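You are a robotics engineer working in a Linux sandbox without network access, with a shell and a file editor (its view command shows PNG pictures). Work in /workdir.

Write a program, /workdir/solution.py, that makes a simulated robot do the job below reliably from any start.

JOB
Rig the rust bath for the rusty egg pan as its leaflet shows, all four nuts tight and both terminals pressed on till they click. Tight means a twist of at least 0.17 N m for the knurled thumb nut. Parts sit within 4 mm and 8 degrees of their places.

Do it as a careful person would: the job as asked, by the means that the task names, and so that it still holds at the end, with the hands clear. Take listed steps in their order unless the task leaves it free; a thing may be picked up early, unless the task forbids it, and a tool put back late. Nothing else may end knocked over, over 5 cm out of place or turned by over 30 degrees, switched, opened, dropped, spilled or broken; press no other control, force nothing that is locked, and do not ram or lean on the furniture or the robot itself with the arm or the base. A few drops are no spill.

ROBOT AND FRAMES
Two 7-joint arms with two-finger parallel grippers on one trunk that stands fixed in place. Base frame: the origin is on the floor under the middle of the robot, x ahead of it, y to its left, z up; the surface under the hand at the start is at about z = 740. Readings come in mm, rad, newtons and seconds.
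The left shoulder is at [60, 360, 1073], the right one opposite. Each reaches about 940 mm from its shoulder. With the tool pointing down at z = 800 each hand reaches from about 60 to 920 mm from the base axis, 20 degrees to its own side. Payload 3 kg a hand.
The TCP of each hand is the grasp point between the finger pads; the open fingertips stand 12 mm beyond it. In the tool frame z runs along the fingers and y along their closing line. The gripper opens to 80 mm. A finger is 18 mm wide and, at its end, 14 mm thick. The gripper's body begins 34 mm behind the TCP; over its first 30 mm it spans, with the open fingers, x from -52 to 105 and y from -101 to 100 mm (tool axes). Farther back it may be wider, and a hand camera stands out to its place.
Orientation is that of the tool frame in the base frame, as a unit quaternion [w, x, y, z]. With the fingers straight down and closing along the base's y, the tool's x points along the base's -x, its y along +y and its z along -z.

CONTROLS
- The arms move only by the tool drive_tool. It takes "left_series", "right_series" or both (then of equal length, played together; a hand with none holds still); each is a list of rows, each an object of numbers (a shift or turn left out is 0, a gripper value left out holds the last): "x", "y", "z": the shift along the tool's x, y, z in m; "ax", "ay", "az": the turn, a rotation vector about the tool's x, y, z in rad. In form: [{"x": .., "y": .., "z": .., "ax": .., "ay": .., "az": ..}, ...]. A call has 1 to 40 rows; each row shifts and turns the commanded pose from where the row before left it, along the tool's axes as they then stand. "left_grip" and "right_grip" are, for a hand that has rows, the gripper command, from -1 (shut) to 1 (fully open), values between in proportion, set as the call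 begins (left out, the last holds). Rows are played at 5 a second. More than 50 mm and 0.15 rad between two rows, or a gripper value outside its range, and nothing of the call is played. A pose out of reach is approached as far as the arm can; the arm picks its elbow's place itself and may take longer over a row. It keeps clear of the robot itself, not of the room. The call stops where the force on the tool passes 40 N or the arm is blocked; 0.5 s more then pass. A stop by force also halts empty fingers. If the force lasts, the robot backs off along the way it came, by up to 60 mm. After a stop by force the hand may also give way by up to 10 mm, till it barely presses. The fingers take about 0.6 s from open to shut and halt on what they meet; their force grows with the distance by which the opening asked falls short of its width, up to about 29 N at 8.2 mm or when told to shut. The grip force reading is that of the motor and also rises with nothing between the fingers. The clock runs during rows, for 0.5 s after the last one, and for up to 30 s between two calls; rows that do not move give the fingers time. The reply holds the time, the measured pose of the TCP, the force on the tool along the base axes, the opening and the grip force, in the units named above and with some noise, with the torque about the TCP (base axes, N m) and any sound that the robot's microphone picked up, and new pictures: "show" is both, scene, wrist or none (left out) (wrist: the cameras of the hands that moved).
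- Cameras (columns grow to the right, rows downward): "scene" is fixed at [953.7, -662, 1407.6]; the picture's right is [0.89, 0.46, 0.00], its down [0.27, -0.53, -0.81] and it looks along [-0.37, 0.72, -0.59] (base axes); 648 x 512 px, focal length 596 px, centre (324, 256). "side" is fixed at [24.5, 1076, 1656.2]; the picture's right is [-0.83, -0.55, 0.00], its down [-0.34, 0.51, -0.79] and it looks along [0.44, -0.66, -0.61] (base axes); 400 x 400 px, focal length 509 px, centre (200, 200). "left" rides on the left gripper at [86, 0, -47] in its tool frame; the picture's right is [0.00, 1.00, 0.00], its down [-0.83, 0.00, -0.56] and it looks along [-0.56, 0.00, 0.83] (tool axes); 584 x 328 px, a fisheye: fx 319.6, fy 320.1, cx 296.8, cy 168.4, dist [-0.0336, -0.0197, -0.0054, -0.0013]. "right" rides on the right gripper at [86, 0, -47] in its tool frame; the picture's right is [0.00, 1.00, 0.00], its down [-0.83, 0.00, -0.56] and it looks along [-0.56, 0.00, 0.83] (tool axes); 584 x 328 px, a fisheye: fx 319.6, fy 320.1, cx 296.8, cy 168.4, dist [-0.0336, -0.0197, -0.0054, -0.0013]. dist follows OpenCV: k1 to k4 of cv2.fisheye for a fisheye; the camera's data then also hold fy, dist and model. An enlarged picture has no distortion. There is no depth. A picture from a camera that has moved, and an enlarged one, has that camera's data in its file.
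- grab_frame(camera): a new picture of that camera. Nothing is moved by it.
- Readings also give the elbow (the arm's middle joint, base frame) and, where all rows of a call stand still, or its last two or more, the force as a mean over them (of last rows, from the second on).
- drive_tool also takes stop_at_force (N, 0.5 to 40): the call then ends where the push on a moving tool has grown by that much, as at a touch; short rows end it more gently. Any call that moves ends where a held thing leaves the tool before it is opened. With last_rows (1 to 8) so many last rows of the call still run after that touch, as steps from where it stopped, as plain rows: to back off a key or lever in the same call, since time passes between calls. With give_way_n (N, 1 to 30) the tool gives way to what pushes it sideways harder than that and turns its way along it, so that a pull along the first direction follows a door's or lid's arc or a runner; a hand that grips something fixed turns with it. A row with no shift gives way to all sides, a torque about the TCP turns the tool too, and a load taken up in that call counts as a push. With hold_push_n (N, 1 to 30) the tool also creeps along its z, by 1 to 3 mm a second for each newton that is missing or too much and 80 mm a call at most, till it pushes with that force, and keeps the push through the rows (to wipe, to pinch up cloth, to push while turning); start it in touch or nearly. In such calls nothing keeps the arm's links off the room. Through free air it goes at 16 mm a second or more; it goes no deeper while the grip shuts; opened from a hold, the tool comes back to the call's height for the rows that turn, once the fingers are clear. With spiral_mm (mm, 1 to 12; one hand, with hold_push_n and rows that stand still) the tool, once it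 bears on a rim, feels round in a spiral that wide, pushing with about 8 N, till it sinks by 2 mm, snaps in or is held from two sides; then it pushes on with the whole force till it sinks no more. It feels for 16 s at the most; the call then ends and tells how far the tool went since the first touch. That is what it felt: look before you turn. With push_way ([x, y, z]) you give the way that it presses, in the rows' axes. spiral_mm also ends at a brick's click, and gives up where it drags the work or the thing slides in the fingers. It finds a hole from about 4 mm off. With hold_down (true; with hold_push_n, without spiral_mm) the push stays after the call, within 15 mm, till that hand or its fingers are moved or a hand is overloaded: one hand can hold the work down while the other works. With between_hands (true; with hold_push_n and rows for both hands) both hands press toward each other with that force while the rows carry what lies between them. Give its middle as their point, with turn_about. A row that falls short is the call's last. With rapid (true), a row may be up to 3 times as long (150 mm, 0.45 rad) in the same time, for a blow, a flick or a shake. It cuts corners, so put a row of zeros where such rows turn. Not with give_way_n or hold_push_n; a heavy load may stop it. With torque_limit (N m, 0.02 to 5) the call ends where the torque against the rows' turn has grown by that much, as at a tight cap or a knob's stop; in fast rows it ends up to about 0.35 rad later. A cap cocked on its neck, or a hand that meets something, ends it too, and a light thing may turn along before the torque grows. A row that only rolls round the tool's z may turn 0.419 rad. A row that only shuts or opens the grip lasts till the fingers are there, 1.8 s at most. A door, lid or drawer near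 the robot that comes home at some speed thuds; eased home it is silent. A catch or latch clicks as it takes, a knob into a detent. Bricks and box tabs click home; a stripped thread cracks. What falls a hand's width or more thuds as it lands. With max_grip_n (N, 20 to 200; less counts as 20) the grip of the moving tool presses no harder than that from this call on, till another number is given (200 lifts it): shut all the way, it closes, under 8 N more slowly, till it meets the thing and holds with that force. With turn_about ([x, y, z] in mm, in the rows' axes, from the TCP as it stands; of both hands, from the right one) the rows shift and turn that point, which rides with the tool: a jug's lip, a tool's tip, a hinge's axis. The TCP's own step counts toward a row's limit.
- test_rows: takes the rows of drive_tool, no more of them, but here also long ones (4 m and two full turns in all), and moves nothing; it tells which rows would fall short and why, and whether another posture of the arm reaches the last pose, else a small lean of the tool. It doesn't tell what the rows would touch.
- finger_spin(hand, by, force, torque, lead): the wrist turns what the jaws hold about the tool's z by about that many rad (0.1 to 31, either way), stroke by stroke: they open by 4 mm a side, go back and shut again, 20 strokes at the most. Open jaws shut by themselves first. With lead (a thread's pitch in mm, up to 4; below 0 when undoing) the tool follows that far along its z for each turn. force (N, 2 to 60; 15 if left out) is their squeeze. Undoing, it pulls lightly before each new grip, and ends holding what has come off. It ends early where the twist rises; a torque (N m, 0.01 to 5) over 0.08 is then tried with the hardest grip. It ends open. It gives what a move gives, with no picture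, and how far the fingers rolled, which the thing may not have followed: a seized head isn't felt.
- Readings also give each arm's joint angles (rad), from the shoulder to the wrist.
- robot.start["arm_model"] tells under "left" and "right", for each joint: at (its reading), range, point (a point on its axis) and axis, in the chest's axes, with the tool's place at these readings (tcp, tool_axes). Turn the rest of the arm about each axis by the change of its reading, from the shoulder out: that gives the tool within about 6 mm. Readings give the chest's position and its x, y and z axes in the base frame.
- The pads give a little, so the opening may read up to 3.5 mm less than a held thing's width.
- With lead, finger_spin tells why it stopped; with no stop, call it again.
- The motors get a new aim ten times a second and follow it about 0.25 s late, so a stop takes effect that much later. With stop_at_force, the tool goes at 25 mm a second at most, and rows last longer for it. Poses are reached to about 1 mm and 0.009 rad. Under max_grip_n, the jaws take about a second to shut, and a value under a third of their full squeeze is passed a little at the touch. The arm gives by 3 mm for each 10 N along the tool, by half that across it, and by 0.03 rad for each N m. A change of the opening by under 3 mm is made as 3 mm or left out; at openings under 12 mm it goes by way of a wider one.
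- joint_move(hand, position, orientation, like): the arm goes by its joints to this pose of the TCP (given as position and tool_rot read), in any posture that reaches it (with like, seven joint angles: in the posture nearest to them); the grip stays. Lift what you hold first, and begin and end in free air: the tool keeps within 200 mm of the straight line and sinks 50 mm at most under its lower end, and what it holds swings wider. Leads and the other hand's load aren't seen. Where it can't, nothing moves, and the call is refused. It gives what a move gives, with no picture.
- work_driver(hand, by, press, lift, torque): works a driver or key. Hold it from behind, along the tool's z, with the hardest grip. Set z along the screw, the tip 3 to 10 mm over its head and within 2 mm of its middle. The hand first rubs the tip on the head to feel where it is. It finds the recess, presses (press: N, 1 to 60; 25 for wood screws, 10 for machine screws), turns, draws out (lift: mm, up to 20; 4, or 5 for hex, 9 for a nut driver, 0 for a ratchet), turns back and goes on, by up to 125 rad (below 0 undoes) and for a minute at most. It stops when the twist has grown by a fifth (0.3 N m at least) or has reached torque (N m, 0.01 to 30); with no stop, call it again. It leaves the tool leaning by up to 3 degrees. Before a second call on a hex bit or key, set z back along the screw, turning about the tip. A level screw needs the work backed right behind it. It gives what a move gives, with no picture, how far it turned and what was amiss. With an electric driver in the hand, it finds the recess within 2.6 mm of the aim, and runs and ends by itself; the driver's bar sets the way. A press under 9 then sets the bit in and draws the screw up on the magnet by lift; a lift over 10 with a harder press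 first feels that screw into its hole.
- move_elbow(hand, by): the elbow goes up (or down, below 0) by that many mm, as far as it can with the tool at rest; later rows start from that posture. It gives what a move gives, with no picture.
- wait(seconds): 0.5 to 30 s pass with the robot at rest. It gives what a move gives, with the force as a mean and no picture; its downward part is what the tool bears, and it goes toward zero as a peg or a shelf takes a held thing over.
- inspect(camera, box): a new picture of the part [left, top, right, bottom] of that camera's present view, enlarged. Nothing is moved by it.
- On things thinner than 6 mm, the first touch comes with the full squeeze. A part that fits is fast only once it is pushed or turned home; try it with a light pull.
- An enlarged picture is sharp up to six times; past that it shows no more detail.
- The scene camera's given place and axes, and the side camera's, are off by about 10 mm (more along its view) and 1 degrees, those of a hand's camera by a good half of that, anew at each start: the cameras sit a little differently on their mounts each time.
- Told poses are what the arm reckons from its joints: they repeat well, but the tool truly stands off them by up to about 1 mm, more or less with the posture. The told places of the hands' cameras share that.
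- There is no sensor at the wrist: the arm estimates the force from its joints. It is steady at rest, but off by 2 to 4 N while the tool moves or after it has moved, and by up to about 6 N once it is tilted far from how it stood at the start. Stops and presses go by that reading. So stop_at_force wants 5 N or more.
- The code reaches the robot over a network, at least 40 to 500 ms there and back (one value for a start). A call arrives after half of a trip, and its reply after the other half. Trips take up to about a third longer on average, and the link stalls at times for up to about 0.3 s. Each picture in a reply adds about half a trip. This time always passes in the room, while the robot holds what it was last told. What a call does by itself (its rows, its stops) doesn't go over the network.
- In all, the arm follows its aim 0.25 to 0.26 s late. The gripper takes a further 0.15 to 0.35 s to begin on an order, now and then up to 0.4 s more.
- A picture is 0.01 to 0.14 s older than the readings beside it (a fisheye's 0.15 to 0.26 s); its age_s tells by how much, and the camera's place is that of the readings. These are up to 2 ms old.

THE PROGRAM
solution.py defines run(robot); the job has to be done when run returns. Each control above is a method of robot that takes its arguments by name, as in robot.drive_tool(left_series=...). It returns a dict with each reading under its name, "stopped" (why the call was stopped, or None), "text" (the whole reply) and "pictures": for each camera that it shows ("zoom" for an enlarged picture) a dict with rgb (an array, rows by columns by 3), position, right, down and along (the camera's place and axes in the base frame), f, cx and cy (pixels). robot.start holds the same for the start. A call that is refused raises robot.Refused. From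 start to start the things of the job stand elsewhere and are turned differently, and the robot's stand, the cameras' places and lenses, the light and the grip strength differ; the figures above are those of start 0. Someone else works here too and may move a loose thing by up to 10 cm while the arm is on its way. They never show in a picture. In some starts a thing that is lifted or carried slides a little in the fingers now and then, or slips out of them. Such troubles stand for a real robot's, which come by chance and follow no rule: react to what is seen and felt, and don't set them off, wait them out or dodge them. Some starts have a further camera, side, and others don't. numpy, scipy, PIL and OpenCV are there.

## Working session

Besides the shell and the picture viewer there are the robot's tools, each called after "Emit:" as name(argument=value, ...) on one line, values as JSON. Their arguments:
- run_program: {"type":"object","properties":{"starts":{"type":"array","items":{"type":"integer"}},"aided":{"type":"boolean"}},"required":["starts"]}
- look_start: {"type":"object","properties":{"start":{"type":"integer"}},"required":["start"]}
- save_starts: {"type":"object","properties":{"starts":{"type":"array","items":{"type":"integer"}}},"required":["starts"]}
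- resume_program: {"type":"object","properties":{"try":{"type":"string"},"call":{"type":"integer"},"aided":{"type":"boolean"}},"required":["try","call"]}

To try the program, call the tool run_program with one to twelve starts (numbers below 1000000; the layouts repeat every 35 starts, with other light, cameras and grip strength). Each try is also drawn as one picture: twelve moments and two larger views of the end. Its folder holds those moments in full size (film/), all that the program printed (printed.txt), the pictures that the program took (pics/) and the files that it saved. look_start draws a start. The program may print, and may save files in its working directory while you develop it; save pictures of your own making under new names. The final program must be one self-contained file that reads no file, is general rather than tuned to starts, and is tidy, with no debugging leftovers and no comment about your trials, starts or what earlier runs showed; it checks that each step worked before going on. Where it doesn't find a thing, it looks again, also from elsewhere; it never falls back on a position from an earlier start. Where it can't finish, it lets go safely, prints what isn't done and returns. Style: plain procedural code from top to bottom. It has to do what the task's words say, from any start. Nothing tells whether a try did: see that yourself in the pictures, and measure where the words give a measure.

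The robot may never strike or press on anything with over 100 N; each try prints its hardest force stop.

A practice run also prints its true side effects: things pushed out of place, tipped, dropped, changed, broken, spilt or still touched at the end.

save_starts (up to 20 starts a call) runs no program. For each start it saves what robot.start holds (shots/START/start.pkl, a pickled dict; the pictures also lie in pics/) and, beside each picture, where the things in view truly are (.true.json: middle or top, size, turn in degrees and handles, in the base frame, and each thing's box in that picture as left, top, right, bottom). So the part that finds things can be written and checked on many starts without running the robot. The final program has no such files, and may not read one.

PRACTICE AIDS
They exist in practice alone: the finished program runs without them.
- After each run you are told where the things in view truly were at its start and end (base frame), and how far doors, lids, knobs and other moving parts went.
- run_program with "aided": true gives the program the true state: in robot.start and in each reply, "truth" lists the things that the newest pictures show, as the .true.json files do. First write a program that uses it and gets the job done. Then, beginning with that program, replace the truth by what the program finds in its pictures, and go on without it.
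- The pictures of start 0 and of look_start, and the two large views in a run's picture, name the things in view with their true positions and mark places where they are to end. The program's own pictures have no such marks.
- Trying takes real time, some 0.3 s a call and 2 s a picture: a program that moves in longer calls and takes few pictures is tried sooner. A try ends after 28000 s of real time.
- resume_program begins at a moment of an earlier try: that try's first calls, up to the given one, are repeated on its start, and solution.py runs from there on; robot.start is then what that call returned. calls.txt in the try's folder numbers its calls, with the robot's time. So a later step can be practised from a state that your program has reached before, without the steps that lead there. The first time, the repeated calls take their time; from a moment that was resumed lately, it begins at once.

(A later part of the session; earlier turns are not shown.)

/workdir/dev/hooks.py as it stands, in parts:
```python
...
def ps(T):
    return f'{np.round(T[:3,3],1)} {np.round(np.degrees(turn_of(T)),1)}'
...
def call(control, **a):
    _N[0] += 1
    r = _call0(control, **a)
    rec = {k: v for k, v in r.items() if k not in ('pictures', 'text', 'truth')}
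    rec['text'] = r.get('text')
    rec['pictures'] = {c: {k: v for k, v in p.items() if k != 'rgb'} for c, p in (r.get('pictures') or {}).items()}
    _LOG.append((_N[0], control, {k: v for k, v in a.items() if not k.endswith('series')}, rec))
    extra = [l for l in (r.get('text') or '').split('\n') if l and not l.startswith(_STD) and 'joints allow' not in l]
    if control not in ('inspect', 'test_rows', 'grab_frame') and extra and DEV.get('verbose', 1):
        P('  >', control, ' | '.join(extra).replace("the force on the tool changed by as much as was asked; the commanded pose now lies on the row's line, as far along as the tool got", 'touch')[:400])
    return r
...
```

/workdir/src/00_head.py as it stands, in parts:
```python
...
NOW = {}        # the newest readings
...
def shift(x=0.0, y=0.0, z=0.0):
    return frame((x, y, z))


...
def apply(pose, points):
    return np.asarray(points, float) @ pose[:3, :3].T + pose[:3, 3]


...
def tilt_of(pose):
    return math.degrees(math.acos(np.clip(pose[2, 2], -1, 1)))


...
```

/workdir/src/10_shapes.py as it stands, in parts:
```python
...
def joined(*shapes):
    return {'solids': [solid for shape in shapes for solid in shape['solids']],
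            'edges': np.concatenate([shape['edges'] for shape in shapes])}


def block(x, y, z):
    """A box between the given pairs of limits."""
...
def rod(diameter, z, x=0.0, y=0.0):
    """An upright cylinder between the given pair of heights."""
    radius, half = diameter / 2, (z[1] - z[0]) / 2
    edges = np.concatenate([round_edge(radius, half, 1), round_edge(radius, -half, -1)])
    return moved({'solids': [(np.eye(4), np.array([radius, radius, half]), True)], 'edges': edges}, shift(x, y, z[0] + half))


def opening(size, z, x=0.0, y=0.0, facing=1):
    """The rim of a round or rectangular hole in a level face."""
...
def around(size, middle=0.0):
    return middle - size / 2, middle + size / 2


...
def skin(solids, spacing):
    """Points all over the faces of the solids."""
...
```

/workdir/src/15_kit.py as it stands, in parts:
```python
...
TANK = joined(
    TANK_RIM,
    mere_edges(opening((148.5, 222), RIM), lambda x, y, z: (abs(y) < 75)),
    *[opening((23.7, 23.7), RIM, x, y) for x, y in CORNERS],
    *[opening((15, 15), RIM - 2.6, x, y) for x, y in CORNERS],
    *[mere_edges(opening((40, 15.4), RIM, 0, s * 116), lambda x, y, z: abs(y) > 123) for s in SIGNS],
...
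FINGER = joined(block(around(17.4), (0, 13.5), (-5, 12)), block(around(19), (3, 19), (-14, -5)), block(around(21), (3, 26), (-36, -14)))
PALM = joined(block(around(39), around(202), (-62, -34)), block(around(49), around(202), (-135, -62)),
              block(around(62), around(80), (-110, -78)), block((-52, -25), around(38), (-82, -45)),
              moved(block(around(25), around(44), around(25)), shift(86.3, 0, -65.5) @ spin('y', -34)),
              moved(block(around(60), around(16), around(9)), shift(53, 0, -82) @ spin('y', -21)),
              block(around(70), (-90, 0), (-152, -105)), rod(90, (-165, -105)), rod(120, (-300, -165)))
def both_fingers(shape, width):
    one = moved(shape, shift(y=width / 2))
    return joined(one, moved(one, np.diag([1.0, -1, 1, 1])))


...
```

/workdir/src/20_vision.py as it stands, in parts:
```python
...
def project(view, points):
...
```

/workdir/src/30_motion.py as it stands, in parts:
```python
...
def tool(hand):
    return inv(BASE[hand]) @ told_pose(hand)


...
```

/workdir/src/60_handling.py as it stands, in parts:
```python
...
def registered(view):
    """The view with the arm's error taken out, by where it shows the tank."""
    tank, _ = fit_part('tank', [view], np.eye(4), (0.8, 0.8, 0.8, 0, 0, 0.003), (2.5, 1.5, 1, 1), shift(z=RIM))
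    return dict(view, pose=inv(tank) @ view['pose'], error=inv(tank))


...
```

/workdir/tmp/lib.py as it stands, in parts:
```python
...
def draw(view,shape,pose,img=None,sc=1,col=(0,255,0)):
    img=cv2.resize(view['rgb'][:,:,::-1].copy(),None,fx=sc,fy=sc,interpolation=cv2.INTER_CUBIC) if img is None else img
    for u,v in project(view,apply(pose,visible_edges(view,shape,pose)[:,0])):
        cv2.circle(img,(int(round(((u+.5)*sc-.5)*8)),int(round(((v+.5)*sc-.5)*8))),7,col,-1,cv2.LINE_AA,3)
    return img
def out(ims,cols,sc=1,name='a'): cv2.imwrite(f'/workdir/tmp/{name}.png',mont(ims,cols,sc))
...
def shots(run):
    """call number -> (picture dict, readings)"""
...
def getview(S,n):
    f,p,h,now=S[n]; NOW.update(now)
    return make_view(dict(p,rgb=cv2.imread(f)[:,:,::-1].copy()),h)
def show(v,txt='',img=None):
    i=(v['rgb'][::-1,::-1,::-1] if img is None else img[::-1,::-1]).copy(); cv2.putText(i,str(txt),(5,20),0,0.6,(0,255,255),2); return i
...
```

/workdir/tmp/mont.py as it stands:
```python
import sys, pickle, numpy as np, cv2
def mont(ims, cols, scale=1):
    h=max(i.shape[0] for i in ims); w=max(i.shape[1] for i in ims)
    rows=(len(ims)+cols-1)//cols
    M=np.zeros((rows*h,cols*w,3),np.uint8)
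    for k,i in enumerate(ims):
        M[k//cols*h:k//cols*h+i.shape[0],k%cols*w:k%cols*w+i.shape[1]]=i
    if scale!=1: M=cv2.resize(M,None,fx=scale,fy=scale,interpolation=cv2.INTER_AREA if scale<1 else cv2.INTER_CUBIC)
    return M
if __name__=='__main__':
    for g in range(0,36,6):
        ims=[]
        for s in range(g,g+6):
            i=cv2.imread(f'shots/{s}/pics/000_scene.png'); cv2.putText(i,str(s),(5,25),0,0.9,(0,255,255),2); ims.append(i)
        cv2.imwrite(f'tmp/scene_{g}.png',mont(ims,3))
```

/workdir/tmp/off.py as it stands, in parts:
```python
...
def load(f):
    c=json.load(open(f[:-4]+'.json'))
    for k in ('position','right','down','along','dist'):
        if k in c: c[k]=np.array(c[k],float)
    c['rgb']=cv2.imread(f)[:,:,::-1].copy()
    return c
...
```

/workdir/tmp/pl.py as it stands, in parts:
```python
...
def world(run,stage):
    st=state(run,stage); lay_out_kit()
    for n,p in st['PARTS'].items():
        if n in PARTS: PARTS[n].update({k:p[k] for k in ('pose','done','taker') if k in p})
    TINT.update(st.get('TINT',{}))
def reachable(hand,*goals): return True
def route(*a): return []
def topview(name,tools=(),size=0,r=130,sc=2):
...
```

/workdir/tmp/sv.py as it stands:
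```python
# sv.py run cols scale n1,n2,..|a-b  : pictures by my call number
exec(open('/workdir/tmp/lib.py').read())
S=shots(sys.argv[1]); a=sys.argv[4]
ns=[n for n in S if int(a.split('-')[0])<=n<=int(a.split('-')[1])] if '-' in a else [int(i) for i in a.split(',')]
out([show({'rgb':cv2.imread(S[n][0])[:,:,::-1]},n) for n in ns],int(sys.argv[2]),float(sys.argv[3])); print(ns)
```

```bash
cd /workdir && cat runs/020_start4/log.txt | cut -c1-220 | grep -v -e refined | sed -n '14,110p'
```

```text
[407] --- advance thermometer 0 t 773.0
[416] PLAN thermometer right size 24 seat pick [ 140.2 -333.9   86.7] [  89.8 -156.    -0. ] lean 0 0 0.3s
[418] take: thermometer q=0.89 [ 140.7 -333.6    3.7] [ 0.   0.  59.8] d=[0.6 0.2 0. ] [ 0.  0. -0.]
[423] gauge: thermometer q=0.44 [ -0.7 -59.1 143.9] [ 0.1 -0.5 90.2] d=[ 0.  -0.2 -0.2] [ 0.1 -0.1  0. ] [-0.1 -0.1 -0.1] [0. 0. 0.]
[423] refit: bridge q=0.76 [  1.   -0.4 119.5] [-0.2 -0.1 -0.1] d=[-0. -0.  0.] [0.  0.  0.1] [-0.1 -0.1 -0.1] [0. 0. 0.]
[425]   > drive_tool stopped in row 22 (right hand): touch
[426] gauge: thermometer q=0.44 [  1.4 -59.6  67.7] [ 0.1  0.1 90.2] d=[-0.4  0.  -0.3] [ 0.  -0.2 -0. ] [ 0.2 -0.  -0. ] [0. 0. 0.]
[426] let go thermometer [  1.2 -59.6  67.7] [ 0.1  0.1 90.2] lean 0 w 22.4 F [-1.6, -1.3, 2.4]
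[429] seat_part: thermometer q=0.44 [  0.1 -59.9  63.8] [ 0.3 -0.1 90. ] d=[-0.4 -0.1 -0.2] [ 0.1 -0.3  0. ] [-0.1 -0.2  0.2] [0. 0. 0.]
[429] === checkpoint thermometer t 810.4
[429] --- advance nut 1 0 t 810.4
[436] search: nut 1 cover=0.77 q=0.64 heart=[ -55.2 -413.8    9.2] axis=[-0. -0.  1.] from=[ -55. -414.   10.]
[438] PLAN nut 1 right size 25.5 seat pick [ -55.2 -413.8   14.7] [-119.5  134.6    0. ] lean 0 0 0.3s
[440] take: nut 1 q=0.54 [ -54.8 -413.5   -1.3] [-0.   0.  83.2] d=[0.4 0.3 0. ] [-0.  0. -0.]
[445] gauge: nut 1 q=0.62 [ 58.1  89.9 173.5] [ 0.2 -0.6 50.1] d=[ 0.3 -0.1 -0.6] [-0.  -0.5  0. ] [-0.3  0.  -0.1] [0. 0. 0.]
[445] refit: anode 1 q=0.23 [58.  90.  14.2] [-0. -0. -0.] d=[ 0.1 -0.1 -0. ] [0.1 0.1 0. ] [-0.3  0.  -0.1] [0. 0. 0.]
[447]   > drive_tool stopped in row 8 (right hand): touch
[448] gauge: nut 1 q=0.86 [ 58.5  90.2 157.7] [-0.  -0.2 49.6] d=[ 0.7  0.  -0.6] [-0.  -0.2 -0. ] [-0.2 -0.1 -0.2] [0. 0. 0.]
[449]   > finger_spin fingers rolled: 17.453 | strokes: 7
[450]   > finger_spin fingers rolled: 16.057 | strokes: 6
[451]   > finger_spin fingers rolled: 4.346 | strokes: 4 | stopped: the twist at the wrist rose to the torque asked for
[451] let go nut 1 [ 58.3  90.6 151.6] [ 1.2 -1.6 70.6] lean 1 w 37.2 F [-1.9, -1.9, 0.1]
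[454] seat_part: nut 1 q=0.89 [ 58.   89.2 152.7] [ 0.1 -0.1 50. ] d=[-0.6 -0.6  0.7] [ 0.  -0.2 -0. ] [ 0.1 -0.1  0. ] [ 0.  0. -0.]
[454] === checkpoint nut1 t 1012.3
[454] --- advance nut 4 0 t 1012.3
[461] search: nut 4 cover=0.92 q=0.62 heart=[  75.9 -157.6    9.8] axis=[ 0. -0.  1.] from=[  76. -157.    9.]
[463] PLAN nut 4 right size 25.5 [ 140. -334.   72.] pick [  80.8 -158.7   18.5] [-170.    17.8   45.6] lean 30 30 4.2s
[465] take: nut 4 q=0.00 [  75.9 -157.6   -0.7] [  0.  -0. 168.] d=[ 0. -0.  0.] [-0.  0. -0.]
[465] TROUBLE the nut 4 is no longer where it was
[467] --- advance nut 4 1 t 1044.8
[474] search: nut 4 cover=0.00 q=0.03 heart=[  75.5 -158.3   12.7] axis=[ 0.87 -0.49 -0.  ] from=[  76. -158.   10.]
[500] sightings nut 4 [ -30. -256.    5.] [ 186. -228.    5.] [ 146. -106.    5.]
[500] sightings black cap [  70. -224.   12.] [ 329. -348.   -4.]
[500] sightings red cap [   2. -323.   10.]
[507] search: nut 4 cover=0.79 q=0.80 heart=[ -31.4 -253.4    9.9] axis=[-0. -0.  1.] from=[ -30. -256.    5.]
[509] PLAN nut 4 right size 25.5 seat pick [ -31.4 -253.4   15.4] [-48.7 173.3   0. ] lean 0 0 0.3s
[511] take: nut 4 q=0.73 [ -30.8 -253.6   -0.5] [ 0.   0.  31.4] d=[ 0.6 -0.3  0. ] [ 0.  0. -0.]
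[516] gauge: nut 4 q=0.76 [-58.2 -90.7 172.6] [ 0.3 -0.6 79.7] d=[ 0.6 -0.1 -0.4] [ 0.  -0.4  0. ] [-0.1 -0.2 -0.2] [ 0.  0. -0.]
[516] refit: anode 4 q=0.28 [-58.6 -89.9  13.7] [-0.1 -0.   0.1] d=[ 0. -0. -0.] [0. 0. 0.] [-0.1 -0.2 -0.2] [ 0.  0. -0.]
[518]   > drive_tool stopped in row 6 (right hand): touch
[519] gauge: nut 4 q=0.77 [-58.5 -89.7 160.5] [ 0.   0.1 80.2] d=[ 0.3 -0.2 -0.2] [ 0. -0. -0.] [-0.2 -0.2 -0.2] [ 0.  0. -0.]
[521] gauge: nut 4 q=0.84 [-58.3 -90.4 167. ] [-0.   0.2 80.2] d=[ 0.4 -0.  -0.4] [ 0.   0.1 -0. ] [-0.3 -0.2 -0.2] [ 0.  0. -0.]
[521] refit: anode 4 q=0.33 [-58.7 -89.9  13.7] [-0.1 -0.2  0.1] d=[-0.1 -0.  -0. ] [ 0.  -0.1  0. ] [-0.3 -0.2 -0.2] [ 0.  0. -0.]
[523]   > drive_tool stopped in row 7 (right hand): touch
[524] gauge: nut 4 q=0.82 [-58.6 -89.6 160.9] [-0.2  0.3 79.7] d=[ 0.  -0.1 -0.2] [ 0.   0.3 -0. ] [-0.2 -0.3 -0.2] [ 0.  0. -0.]
[526] gauge: nut 4 q=0.81 [-59.1 -90.3 167.1] [-0.3  0.2 79.7] d=[0.7 0.2 0.4] [-0.  0.  0.] [-0.2 -0.1 -0.1] [ 0.  0. -0.]
[526] refit: anode 4 q=0.30 [-58.7 -89.9  13.7] [-0.1 -0.2  0.1] d=[ 0. -0. -0.] [ 0. -0.  0.] [-0.2 -0.1 -0.1] [ 0.  0. -0.]
[528]   > drive_tool stopped in row 7 (right hand): touch
[529] gauge: nut 4 q=0.83 [-58.5 -89.  160.9] [-0.2 -0.1 80.4] d=[-0.2 -0.  -0.2] [-0.   0.4 -0. ] [-0.2 -0.2 -0.1] [ 0.  0. -0.]
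[531] gauge: nut 4 q=0.82 [-59.  -89.9 166.8] [-0.3 -0.1 80.2] d=[-0.2 -0.1 -0.2] [-0.   0.1 -0. ] [-0.1 -0.3 -0.2] [ 0.  0. -0.]
[531] refit: anode 4 q=0.27 [-58.7 -89.9  13.7] [-0.1 -0.1  0.1] d=[ 0. -0. -0.] [0. 0. 0.] [-0.1 -0.3 -0.2] [ 0.  0. -0.]
[533]   > drive_tool stopped in row 7 (right hand): touch
[534] gauge: nut 4 q=0.86 [-58.4 -89.1 161.1] [-0.7  0.4 79.7] d=[ 0.1 -0.2  0.2] [ 0.   0.7 -0. ] [-0.2 -0.2 -0.1] [ 0.  0. -0.]
[536] gauge: nut 4 q=0.84 [-59.6 -90.3 165.8] [-0.3  1.  79.7] d=[-0.1  0.  -0. ] [ 0.  -0.1  0. ] [-0.2 -0.2 -0.2] [ 0.  0. -0.]
[536] refit: anode 4 q=0.41 [-58.7 -90.   13.7] [-0.1 -0.1  0.1] d=[ 0.1 -0.  -0. ] [0.  0.1 0. ] [-0.2 -0.2 -0.2] [ 0.  0. -0.]
[538]   > drive_tool stopped in row 7 (right hand): touch
[539] gauge: nut 4 q=0.79 [-58.8 -89.  161. ] [-0.1  0.2 79.7] d=[-0.1  0.  -0.1] [ 0. -0.  0.] [-0.2 -0.2 -0.2] [ 0.  0. -0.]
[540] TROUBLE the nut 4 does not go down onto its seat
[543] regauge: nut 4 q=0.89 [ -31.2 -254.7    7.9] [-0.1  0.2 31.5] d=[-0.  -0.1 -0.1] [-0.   0.2  0. ]
[545]   > drive_tool stops so far: 1, the hardest at 40 N | stopped in row 4 (right hand): the force on the tool passed its limit at 40 N (the readings are from after the stop); the commanded pose is now the measured one
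[545] let go nut 4 [ -29.8 -253.8    0.7] [ 0.1 -0.1 31.5] lean 1 w 23.7 F [-1.6, -1.7, 1.0]
[546]   > drive_tool stops so far: 1, the hardest at 40 N
[547]   > drive_tool stops so far: 1, the hardest at 40 N
[547] --- advance nut 4 2 t 1192.0
[548]   > drive_tool stops so far: 1, the hardest at 40 N
[550]   > drive_tool stops so far: 1, the hardest at 40 N
[554]   > drive_tool stops so far: 1, the hardest at 40 N
[555] search: nut 4 cover=0.92 q=0.69 heart=[ -26.8 -253.3   10.2] axis=[-0.  0.  1.] from=[ -30. -254.   11.]
[557] PLAN nut 4 left size 25.5 seat pick [ -26.8 -253.3   15.7] [ 44.5 174.4  -0. ] lean 0 0 0.4s
[558]   > drive_tool stops so far: 1, the hardest at 40 N
[559] take: nut 4 q=0.79 [ -27.  -253.3   -0.2] [ -0.   -0.  -28.6] d=[-0.2 -0.   0. ] [-0. -0. -0.]
[560]   > drive_tool stops so far: 1, the hardest at 40 N
[561]   > drive_tool stops so far: 1, the hardest at 40 N
[562]   > drive_tool stops so far: 1, the hardest at 40 N
[563]   > drive_tool stops so far: 1, the hardest at 40 N
[564] gauge: nut 4 q=0.71 [-58.6 -90.1 172.1] [ -0.3  -0.5 -59.8] d=[0.2 0.2 0. ] [ 0.  -0.6 -0. ] [-0.1  0.   0. ] [ 0.  0. -0.]
[564] refit: anode 4 q=0.34 [-58.7 -90.   13.7] [-0.1 -0.   0.1] d=[ 0. -0.  0.] [-0.   0.1  0. ] [-0.1  0.   0. ] [ 0.  0. -0.]
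[565]   > drive_tool stops so far: 1, the hardest at 40 N
[566]   > drive_tool stops so far: 1, the hardest at 40 N | stopped in row 6 (left hand): touch
[567] gauge: nut 4 q=0.92 [-58.5 -89.7 160.7] [ -0.3  -0.7 -59.8] d=[ 0.2  0.2 -0.4] [-0.  -0.5 -0. ] [ 0.   0.1 -0. ] [ 0.  0. -0.]
[568]   > drive_tool stops so far: 1, the hardest at 40 N
[569] gauge: nut 4 q=0.93 [-58.8 -89.4 167.1] [ -0.2  -0.7 -59.8] d=[ 0.7  0.  -0. ] [ 0.  0. -0.] [ 0.  -0.1  0.1] [ 0.  0. -0.]
[569] refit: anode 4 q=0.24 [-58.6 -90.   13.7] [-0.1 -0.   0.1] d=[ 0.  0. -0.] [ 0. -0.  0.] [ 0.  -0.1  0.1] [ 0.  0. -0.]
[570]   > drive_tool stops so far: 1, the hardest at 40 N
[571]   > drive_tool stops so far: 1, the hardest at 40 N | stopped in row 7 (left hand): touch
[572] gauge: nut 4 q=0.90 [-58.5 -89.7 161. ] [  0.1  -0.1 -59.9] d=[-0.5  0.3 -0.3] [-0. -0.  0.] [-0.  -0.1  0.1] [0. 0. 0.]
[573]   > drive_tool stops so far: 1, the hardest at 40 N
[574] gauge: nut 4 q=0.93 [-58.5 -89.7 166.9] [  0.1  -0.2 -59.9] d=[ 0.4 -0.1  0.1] [ 0.  -0.1 -0. ] [-0.1 -0.   0.1] [ 0.  0. -0.]
[574] refit: anode 4 q=0.29 [-58.6 -89.9  13.7] [-0.2  0.   0.1] d=[ 0.   0.1 -0. ] [-0.1  0.   0. ] [-0.1 -0.   0.1] [ 0.  0. -0.]
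[575]   > drive_tool stops so far: 1, the hardest at 40 N
[576]   > drive_tool stops so far: 1, the hardest at 40 N | stopped in row 7 (left hand): touch
[577] gauge: nut 4 q=0.94 [-58.6 -89.7 161.1] [ -0.3   0.2 -60.4] d=[ 0.2 -0.1 -0. ] [ 0.  0. -0.] [-0.  -0.1  0.1] [0. 0. 0.]
[578]   > drive_tool stops so far: 1, the hardest at 40 N
[579] gauge: nut 4 q=0.92 [-58.5 -89.8 166.5] [ -0.4   0.2 -60.4] d=[-0.2  0.1 -0.2] [-0. -0.  0.] [-0.1 -0.   0. ] [ 0.  0. -0.]
[579] refit: anode 4 q=0.31 [-58.7 -90.   13.7] [-0.1 -0.   0.1] d=[-0.  0. -0.] [-0.  0.  0.] [-0.1 -0.   0. ] [ 0.  0. -0.]
[580]   > drive_tool stops so far: 1, the hardest at 40 N
[581]   > drive_tool stops so far: 1, the hardest at 40 N | stopped in row 7 (left hand): touch
```

```bash
cd /workdir && sed -i "s/if l and not l.startswith(_STD) and 'joints allow' not in l/if l and not l.startswith(_STD) and 'joints allow' not in l and not l.startswith('stops so far')/" dev/hooks.py; cat runs/020_start4/log.txt | cut -c1-250 | grep -v -e refined -e 'at 40 N$' -e gauge -e refit| awk -F'[][]' '$2>585' ; python3 - <<'E'
import pickle
L=pickle.load(open('runs/020_start4/log.pkl','rb'))
for n,c,a,r in L:
    if (463<=n<=467 or 541<=n<=547) and c=='drive_tool': print(n,a,r.get('right_position'),r['right_ft_force'],r['right_wrist_torque'],r['right_gripper_width'],r['stopped'] and r['stopped'][:30])
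E
python3 tmp/sv.py 020_start4 4 0.55 465,471,474,516,519,521,543,567
```

```text
[586]   > drive_tool stops so far: 1, the hardest at 40 N | stopped in row 7 (left hand): touch
[588] TROUBLE the nut 4 does not go down onto its seat
[593] let go nut 4 [ -27.2 -253.1    0.7] [ -0.2  -0.2 -28.7] lean 2 w 25.2 F [-2.1, 3.7, 4.3]
[595] --- advance nut 4 3 t 1266.7
[596] TROUBLE the left hand was stopped on its way
[598] --- advance nut 4 4 t 1271.4
[605] search: nut 4 cover=0.88 q=0.78 heart=[ -27.  -253.9   10.3] axis=[-0. -0.  1.] from=[ -27. -253.   11.]
[658] PLAN nut 4 left size 25.5 [ 140. -334.   72.] pick [ -24.5 -253.4   17.3] [  15.8 -159.3    2.8] lean 20 20 12.0s
[660] take: nut 4 q=0.69 [ -27.  -253.8   -0.2] [ 0.   0.  11.3] d=[0. 0. 0.] [ 0.  0. -0.]
[664] TROUBLE the left hand was stopped on its way
[669] let go nut 4 [ -26.7 -254.6   -0.3] [-0.3 -0.3 11.3] lean 20 w 25.2 F [-2.6, 3.0, 3.2]
[671] --- advance nut 4 5 t 1337.8
[672] TROUBLE the left hand was stopped on its way
[674] GIVE UP the nut 4 could not be fitted
[674] end; cpu 85.3 t 1342.6
464 {'right_grip': -0.13749999999999996} [538.9, -105.2, 804.2] [-1.1, -1.3, -1.6] [0.14, -0.11, -0.21] 35.1 None
466 {'right_grip': 0.10250000000000004} [539.1, -105.0, 804.3] [-0.6, -1.2, -1.6] [0.12, -0.08, -0.18] 43.9 None
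467 {} [538.5, -105.0, 843.6] [0.1, -0.9, -2.5] [-0.06, 0.08, -0.06] 43.9 None
541 {} [400.0, -34.4, 974.7] [-1.2, -1.1, -3.1] [0.03, -0.08, 0.11] 23.7 None
542 {} [429.0, -199.7, 775.4] [-0.2, -0.7, 1.7] [0.01, 0.01, 0.06] 23.7 None
544 {} [430.3, -198.6, 775.2] [-0.3, -0.2, 0.2] [-0.05, 0.05, 0.08] 23.7 None
545 {'stop_at_force': 7} [430.4, -198.9, 768.2] [-1.6, -1.7, 1.0] [0.02, -0.18, 0.16] 23.7 stopped in row 4 (right hand):
546 {'right_grip': -0.25750000000000006} [430.3, -199.0, 768.1] [-1.8, -1.3, 0.0] [0.02, -0.21, 0.15] 29.6 None
547 {} [430.2, -199.5, 828.3] [-0.1, -0.8, -1.2] [0.16, -0.17, 0.14] 29.6 None
[465, 471, 474, 516, 519, 521, 543, 567]
```

View /workdir/tmp/a.png

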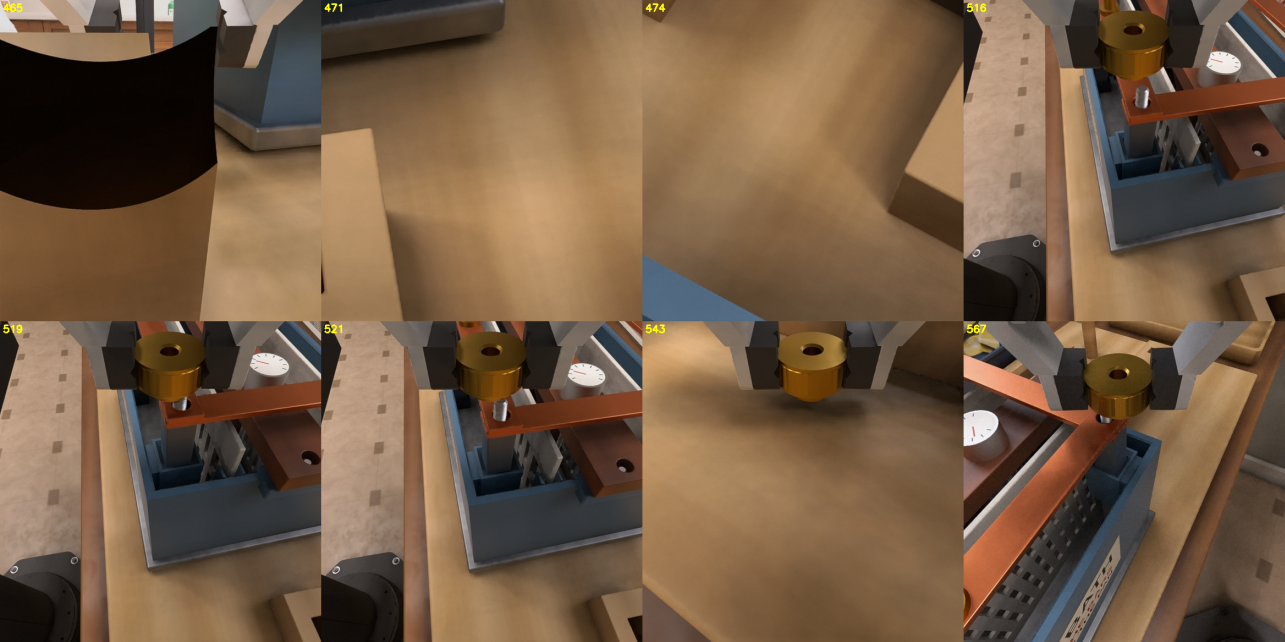

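```bash
cd /workdir && cat > tmp/w11.py <<'E'
exec(open('/workdir/tmp/pl.py').read().split("if __name__")[0])
world('020_start4','nut1')
S=shots('020_start4'); ims=[]
STUD=rod(6,(138,146.5))
for n,c in ((445,(58,90)),(448,(58,90)),(516,(-58,-90)),(519,(-58,-90)),(521,(-58,-90)),(564,(-58,-90)),(567,(-58,-90)),(569,(-58,-90))):
    v=registered(getview(S,n)); T=shift(*c,14)
    v=dict(v,blockers=[])
    img=draw(v,STUD,T,sc=4)
    img=draw(v,opening(9,138),T,img,sc=4,col=(255,0,255))
    u,w=(project(v,apply(T,(0,0,146)))*4).astype(int)
    ims.append(show(v,n,img[max(0,w-200):w+200,u-200:u+200]))
out(ims,4,.8)
E
python3 tmp/w11.py
```

```text
(no output)
```

View /workdir/tmp/a.png

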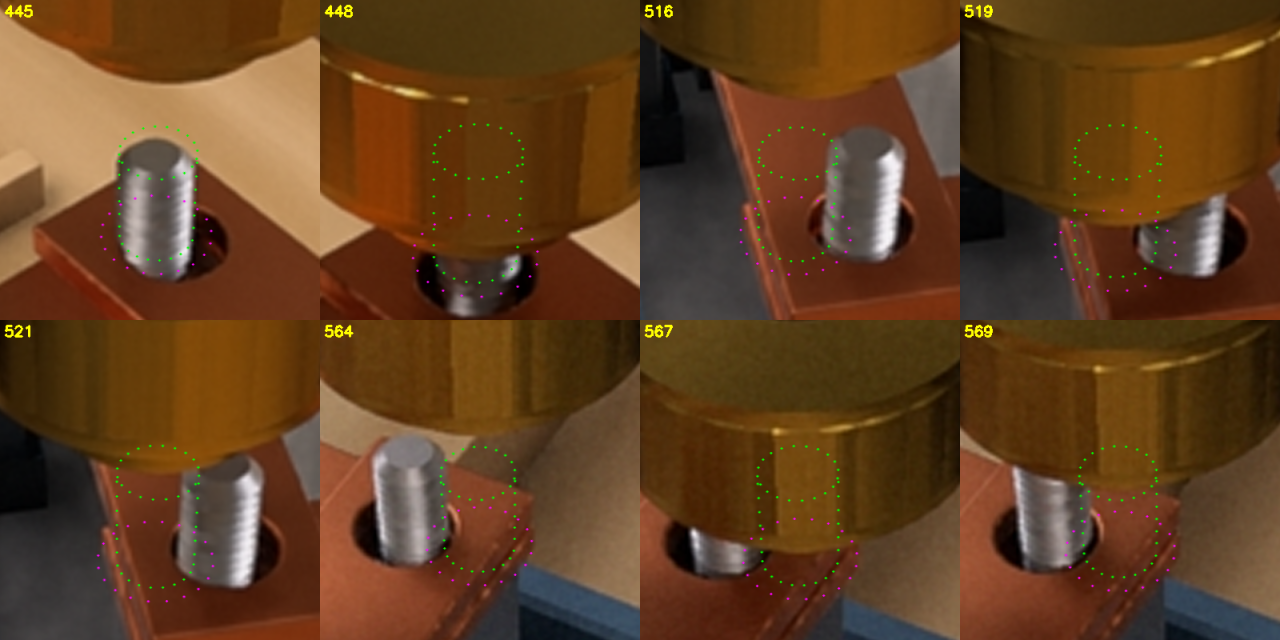

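```bash
cd /workdir && cat > tmp/w12.py <<'E'
exec(open('/workdir/tmp/pl.py').read().split("if __name__")[0])
world('020_start4','nut1')
S=shots('020_start4'); ims=[]
print([n for n in S if 440<n<520])
for n in [n for n in S if 447<n<475][:8]:
    v=getview(S,n); v=dict(v,blockers=[])
    img=draw(v,joined(TANK,block(around(166),around(242),(0,6))),np.eye(4))
    ims.append(show(v,n,img))
out(ims,4,.55)
L=pickle.load(open('runs/020_start4/log.pkl','rb'))
for n,c,a,r in L:
    if 448<=n<=468 and c in('drive_tool','finger_spin'): NOW.update(r); print(n,c,ps(tool('right')),round(180-tilt_of(tool('right'))),r['right_ft_force'],r['right_joint angles'],r['right_elbow'])
E
python3 tmp/w12.py
```

```text
[445, 448, 454, 458, 461, 465, 471, 474, 478, 481, 484, 487, 491, 494, 497, 500, 504, 507, 511, 516, 519]
449 finger_spin [ 58.1  90.5 169.7] [ -77.7 -161.7    0. ] 1 [-1.1, -0.1, -0.9] [0.815, 0.562, 0.019, 1.66, -0.002, 0.923, 1.728] [222.1, -185.0, 1296.0]
450 finger_spin [ 58.2  89.9 167.4] [-104.9 -145.5   -1.1] 1 [-2.3, -0.1, -1.2] [0.885, 0.56, -0.065, 1.676, 0.058, 0.897, 2.044] [214.0, -179.0, 1297.0]
451 finger_spin [ 58.3  90.9 166.6] [-103.5  146.1    1.1] 1 [-1.9, -1.9, 0.1] [0.525, 0.59, 0.358, 1.677, -0.241, 0.901, -0.258] [253.1, -214.9, 1293.0]
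452 drive_tool [ 58.3  90.9 166.6] [-103.5  146.1    1.1] 1 [-1.8, -2.0, 0.0] [0.525, 0.59, 0.358, 1.677, -0.241, 0.901, -0.258] [253.1, -214.9, 1293.0]
453 drive_tool [ 57.9  90.9 226.9] [-103.5  146.1    1.1] 1 [-1.9, -2.3, -0.2] [0.513, 0.51, 0.38, 1.639, -0.206, 1.014, -0.278] [238.1, -224.9, 1310.9]
455 drive_tool [ 57.8  91.  226.7] [-103.5  146.1    1.1] 1 [-2.0, -2.3, -0.2] [0.513, 0.51, 0.38, 1.639, -0.206, 1.014, -0.278] [238.1, -224.9, 1310.9]
457 drive_tool [  79.1 -178.3  119.3] [-137.6  115.7    0. ] 0 [-1.5, -0.7, 0.1] [0.124, 0.293, 0.325, 2.283, -0.166, 0.585, -1.168] [222.0, -313.0, 1352.9]
460 drive_tool [  83.  -164.2  120.2] [ -56.5 -154.8   -7.8] 16 [-0.6, -0.4, -0.8] [0.257, 0.349, 0.166, 2.149, 0.274, 0.792, 0.913] [235.1, -300.2, 1342.0]
464 drive_tool [  79.3 -159.    52.1] [-169.9   17.7   45.7] 30 [-1.1, -1.3, -1.6] [-0.098, 0.709, 0.538, 1.883, -0.052, 1.07, -2.494] [321.9, -342.9, 1267.0]
466 drive_tool [  79.5 -158.8   52.2] [-169.9   17.8   45.7] 30 [-0.6, -1.2, -1.6] [-0.098, 0.709, 0.538, 1.883, -0.052, 1.07, -2.492] [321.9, -342.9, 1267.0]
467 drive_tool [  78.9 -158.8   91.5] [-169.9   17.8   45.4] 30 [0.1, -0.9, -2.5] [-0.124, 0.63, 0.569, 1.895, -0.023, 1.131, -2.492] [306.0, -345.9, 1287.0]
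468 drive_tool [  78.9 -158.8   91.4] [-169.9   17.8   45.7] 30 [0.0, -0.8, -2.5] [-0.124, 0.63, 0.569, 1.895, -0.023, 1.133, -2.492] [306.0, -345.9, 1287.0]
```

View /workdir/tmp/a.png

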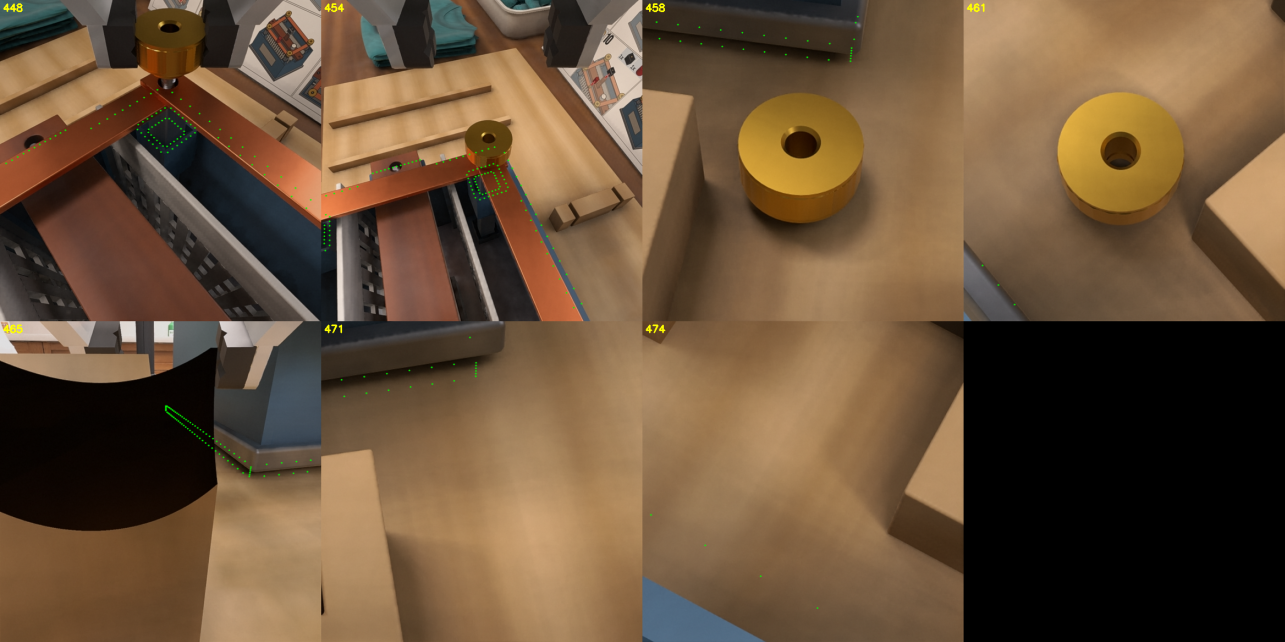

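```bash
cd /workdir && cat > solution.py <<'E'
def run(robot):
    robot.grab_frame(camera='scene')
    try: robot.grab_frame(camera='side')
    except Exception as e: print(e)
    robot.inspect(camera='scene', box=[170,110,470,410])
    robot.grab_frame(camera='right')
E
sed -n '455,470p' runs/020_start4/calls.txt | cut -c1-200
```

```text
455 1014.2 s drive_tool
456 1014.9 s test_rows
457 1018.2 s drive_tool
458 1018.6 s inspect
459 1019.2 s test_rows
460 1025.5 s drive_tool
461 1025.9 s inspect
462 1032.5 s test_rows
463 1033.0 s test_rows
464 1041.3 s drive_tool
465 1041.7 s inspect
466 1043.2 s drive_tool
467 1044.8 s drive_tool
468 1046.1 s drive_tool
469 1046.8 s test_rows
470 1052.2 s drive_tool
```

Emit:
resume_program(try="020_start4", call=464)

```text
start 4: the program ran to its end; ended at 884 s after 4 calls; force stops 1, the hardest at 109 N; side effects: none; picture: runs/021_start4/film.png
truly, at the start (base frame, mm): plastic screen middle [608.0, 55.0, 814.0], turned -90.0 degrees; plastic screen middle [663.0, 55.0, 814.0], turned -90.0 degrees; steel anode middle [495.0, -130.0, 825.0], turned -90.0 degrees; steel anode middle [495.0, -185.0, 825.0], turned -90.0 degrees; steel anode middle [495.0, -240.0, 825.0], turned -90.0 degrees; steel anode middle [495.0, -295.0, 825.0], turned -90.0 degrees; rusty egg pan middle [600.0, -170.0, 840.0], turned -90.0 degrees; wooden bridge middle [587.0, 330.0, 772.0], turned -90.0 degrees; short copper link middle [380.0, 330.0, 767.0], turned -90.0 degrees; short copper link middle [428.0, 330.0, 767.0], turned -90.0 degrees; long copper link middle [476.0, 330.0, 767.0], turned -90.0 degrees; copper terminal link middle [524.0, 330.0, 775.0], turned -90.0 degrees; stem thermometer middle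 [653.0, -305.0, 764.0], turned -43.0 degrees; knurled thumb nut middle [536.0, -103.0, 760.0], turned -104.0 degrees; knurled thumb nut middle [429.0, -199.0, 760.0], turned -156.0 degrees; knurled thumb nut middle [405.0, -360.0, 760.0], turned 73.0 degrees
truly, at the end (base frame, mm): plastic screen middle [427.0, 55.0, 828.0], turned -90.0 degrees; plastic screen middle [493.0, 55.0, 828.0], turned -90.0 degrees; steel anode middle [518.0, 145.0, 839.0], turned -90.0 degrees; steel anode middle [403.0, 145.0, 839.0], turned -90.0 degrees; steel anode middle [518.0, -35.0, 839.0], turned -90.0 degrees; steel anode middle [402.0, -35.0, 839.0], turned -90.0 degrees; rusty egg pan middle [460.0, 55.0, 854.0], turned -90.0 degrees; wooden bridge middle [461.0, 55.0, 878.0], turned -90.0 degrees; short copper link middle [461.0, 144.0, 899.0], turned 0.0 degrees; short copper link middle [460.0, -36.0, 899.0], turned 0.0 degrees; long copper link middle [519.0, 54.0, 902.0], turned -90.0 degrees; copper terminal link middle [403.0, 54.0, 910.0], turned -90.0 degrees; stem thermometer middle [801.0, -181.0, 756.0], turned 83.0 degrees; knurled thumb nut middle [536.0, -103.0, 760.0], turned -104.0 degrees; knurled thumb nut middle [429.0, -199.0, 760.0], turned -156.0 degrees; knurled thumb nut middle [405.0, -360.0, 760.0], turned 73.0 degrees
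```

```bash
cd /workdir && ls runs/021_start4/pics | tail; cat runs/021_start4/printed.txt; python3 - <<'E'
import cv2,glob,sys
sys.path.insert(0,'tmp')
from mont import mont
fs=sorted(glob.glob('runs/021_start4/pics/*.png'))[-4:]
print(fs)
cv2.imwrite('tmp/a.png',mont([cv2.resize(cv2.imread(f),(584,int(584*cv2.imread(f).shape[0]/cv2.imread(f).shape[1]))) for f in fs],2,1))
E
```

```text
519_scene.json
519_scene.png
520_side.json
520_side.png
521_zoom.json
521_zoom.png
522_right.json
522_right.png
['runs/021_start4/pics/519_scene.png', 'runs/021_start4/pics/520_side.png', 'runs/021_start4/pics/521_zoom.png', 'runs/021_start4/pics/522_right.png']
```

View /workdir/tmp/a.png

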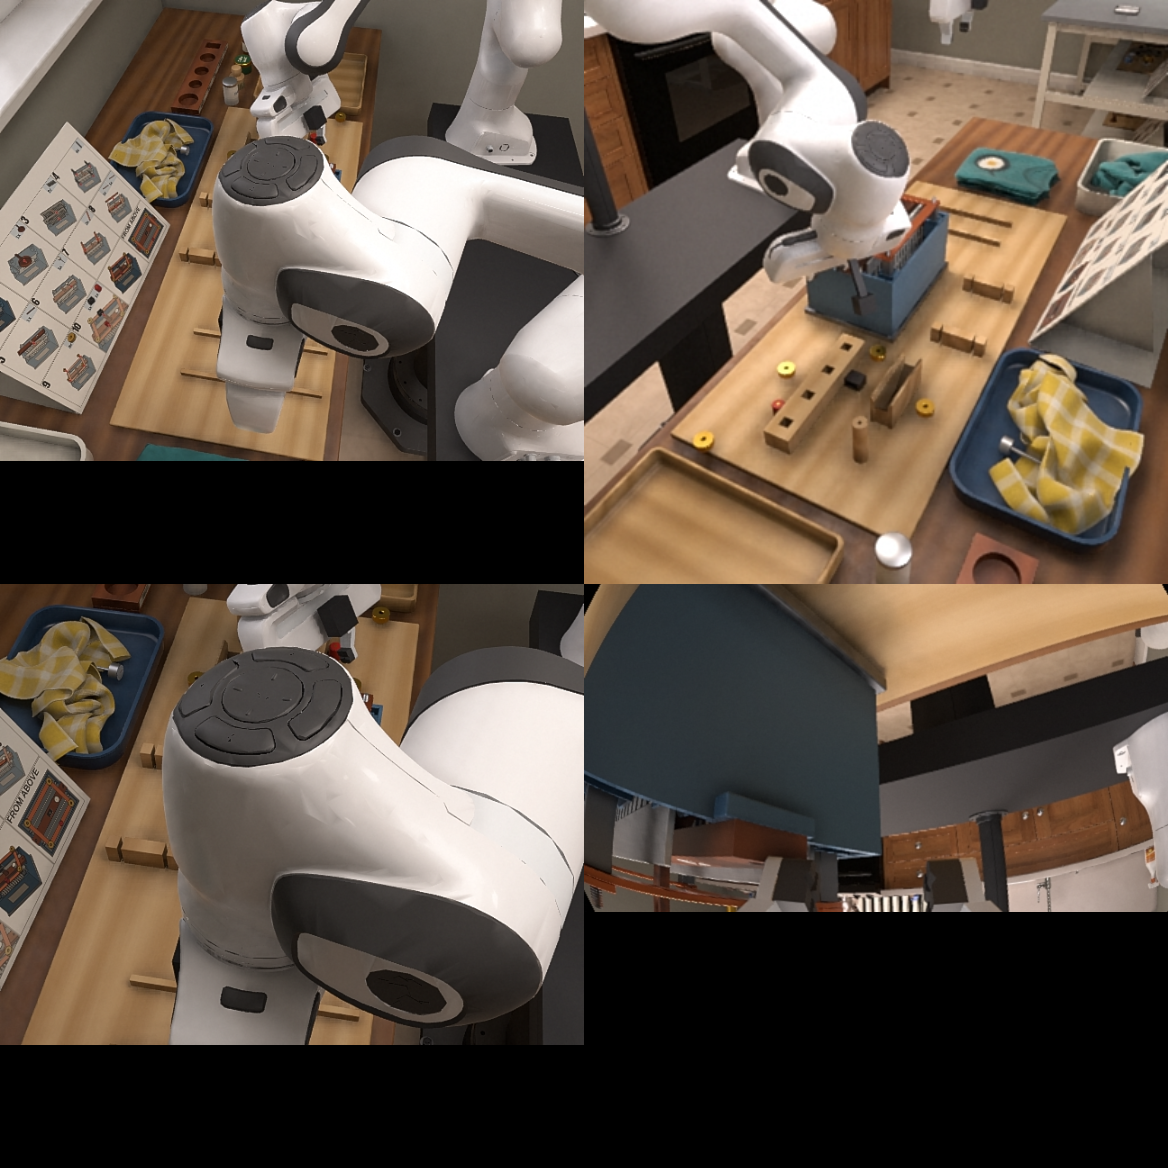

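```bash
cd /workdir && cat > tmp/w13.py <<'E'
src=open('/workdir/tmp/pl.py').read().split("if __name__")[0].replace("def route(*a): return []","")
exec(src)
world('020_start4','nut1')
L={n:r for n,c,a,r in pickle.load(open('runs/020_start4/log.pkl','rb'))}
NOW.update(L[460]); A=tool('right'); NOW.update(L[464]); B=tool('right')
print(B)
R=route('right',A,B); print([ps(r) for r in R])
def dist(P):
    d=np.maximum(np.abs(P-[0,0,76])-[79,116,76],0); return norm(d,axis=1).min()
for s in PALM['solids']+both_fingers(FINGER,35)['solids']:
    P=apply(B,skin([s],4)); print(np.round(P.min(0)),np.round(P.max(0)),round(dist(P),1))
for n in (460,464): print(L[n]['text'])
E
python3 tmp/w13.py | cut -c1-250 | grep -v left_
```

```text
[[   0.85   -0.21   -0.49   79.35]
 [  -0.18   -0.98    0.11 -159.03]
 [  -0.5    -0.     -0.87   52.11]
 [   0.      0.      0.      1.  ]]
['[  83.  -164.2  179.1] [ -56.5 -154.8   -7.8]', '[  79.3 -159.   179.1] [-169.9   17.7   45.7]', '[  79.3 -159.    52.1] [-169.9   17.7   45.7]']
[  59. -268.   72.] [147. -60. 116.] 9.4
[  68. -276.   93.] [187. -62. 181.] 19.1
[  83. -215.  104.] [ 168. -123.  163.] 21.6
[  53. -182.  104.] [ 102. -136.  149.] 20.0
[ 164. -206.   49.] [ 205. -156.   82.] 102.0
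[ 141. -189.   70.] [ 188. -165.  123.] 81.4
[ 101. -181.  125.] [202. -76. 201.] 32.7
[  92. -221.  120.] [ 199. -125.  217.] 35.5
[ 108. -250.  165.] [ 279. -117.  342.] 84.1
[  60. -191.   37.] [  86. -173.   61.] 57.3
[  66. -198.   52.] [  90. -178.   69.] 61.9
[  68. -207.   59.] [ 102. -179.   88.] 62.7
[  70. -144.   37.] [  96. -126.   61.] 9.9
[  78. -142.   52.] [ 102. -122.   69.] 6.6
[  82. -145.   59.] [ 115. -116.   89.] 7.3
time_s: 1025.5
right_position: [542.6, -110.4, 872.3]
right_tool_rot: [-0.131, 0.34, 0.93, 0.047]
right_ft_force: [-0.6, -0.4, -0.8]
right_wrist_torque: [0.04, 0.0, -0.12]
right_gripper_width: 80.1
right_finger_force: 0.1
right_joint angles: [0.257, 0.349, 0.166, 2.149, 0.274, 0.792, 0.913]
right_elbow: [235.1, -300.2, 1342.0]
right joints allow a turn about the tool's z of: [1.222, -5.411]
chest position: [0.0, -0.1, 1072.9]
chest axes: [[1.0, 0.0, 0.0], [0.0, 1.0, 0.0], [0.0, 0.0, 1.0]]
time_s: 1041.3
right_position: [538.9, -105.2, 804.2]
right_tool_rot: [-0.028, 0.96, -0.1, -0.258]
right_ft_force: [-1.1, -1.3, -1.6]
right_wrist_torque: [0.14, -0.11, -0.21]
right_gripper_width: 35.1
right_finger_force: 0.0
right_joint angles: [-0.098, 0.709, 0.538, 1.883, -0.052, 1.07, -2.494]
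right_elbow: [321.9, -342.9, 1267.0]
right joints allow a turn about the tool's z of: [5.061, -1.745]
chest position: [-0.1, -0.1, 1072.9]
chest axes: [[1.0, 0.0, 0.0], [0.0, 1.0, 0.0], [0.0, 0.0, 1.0]]
```

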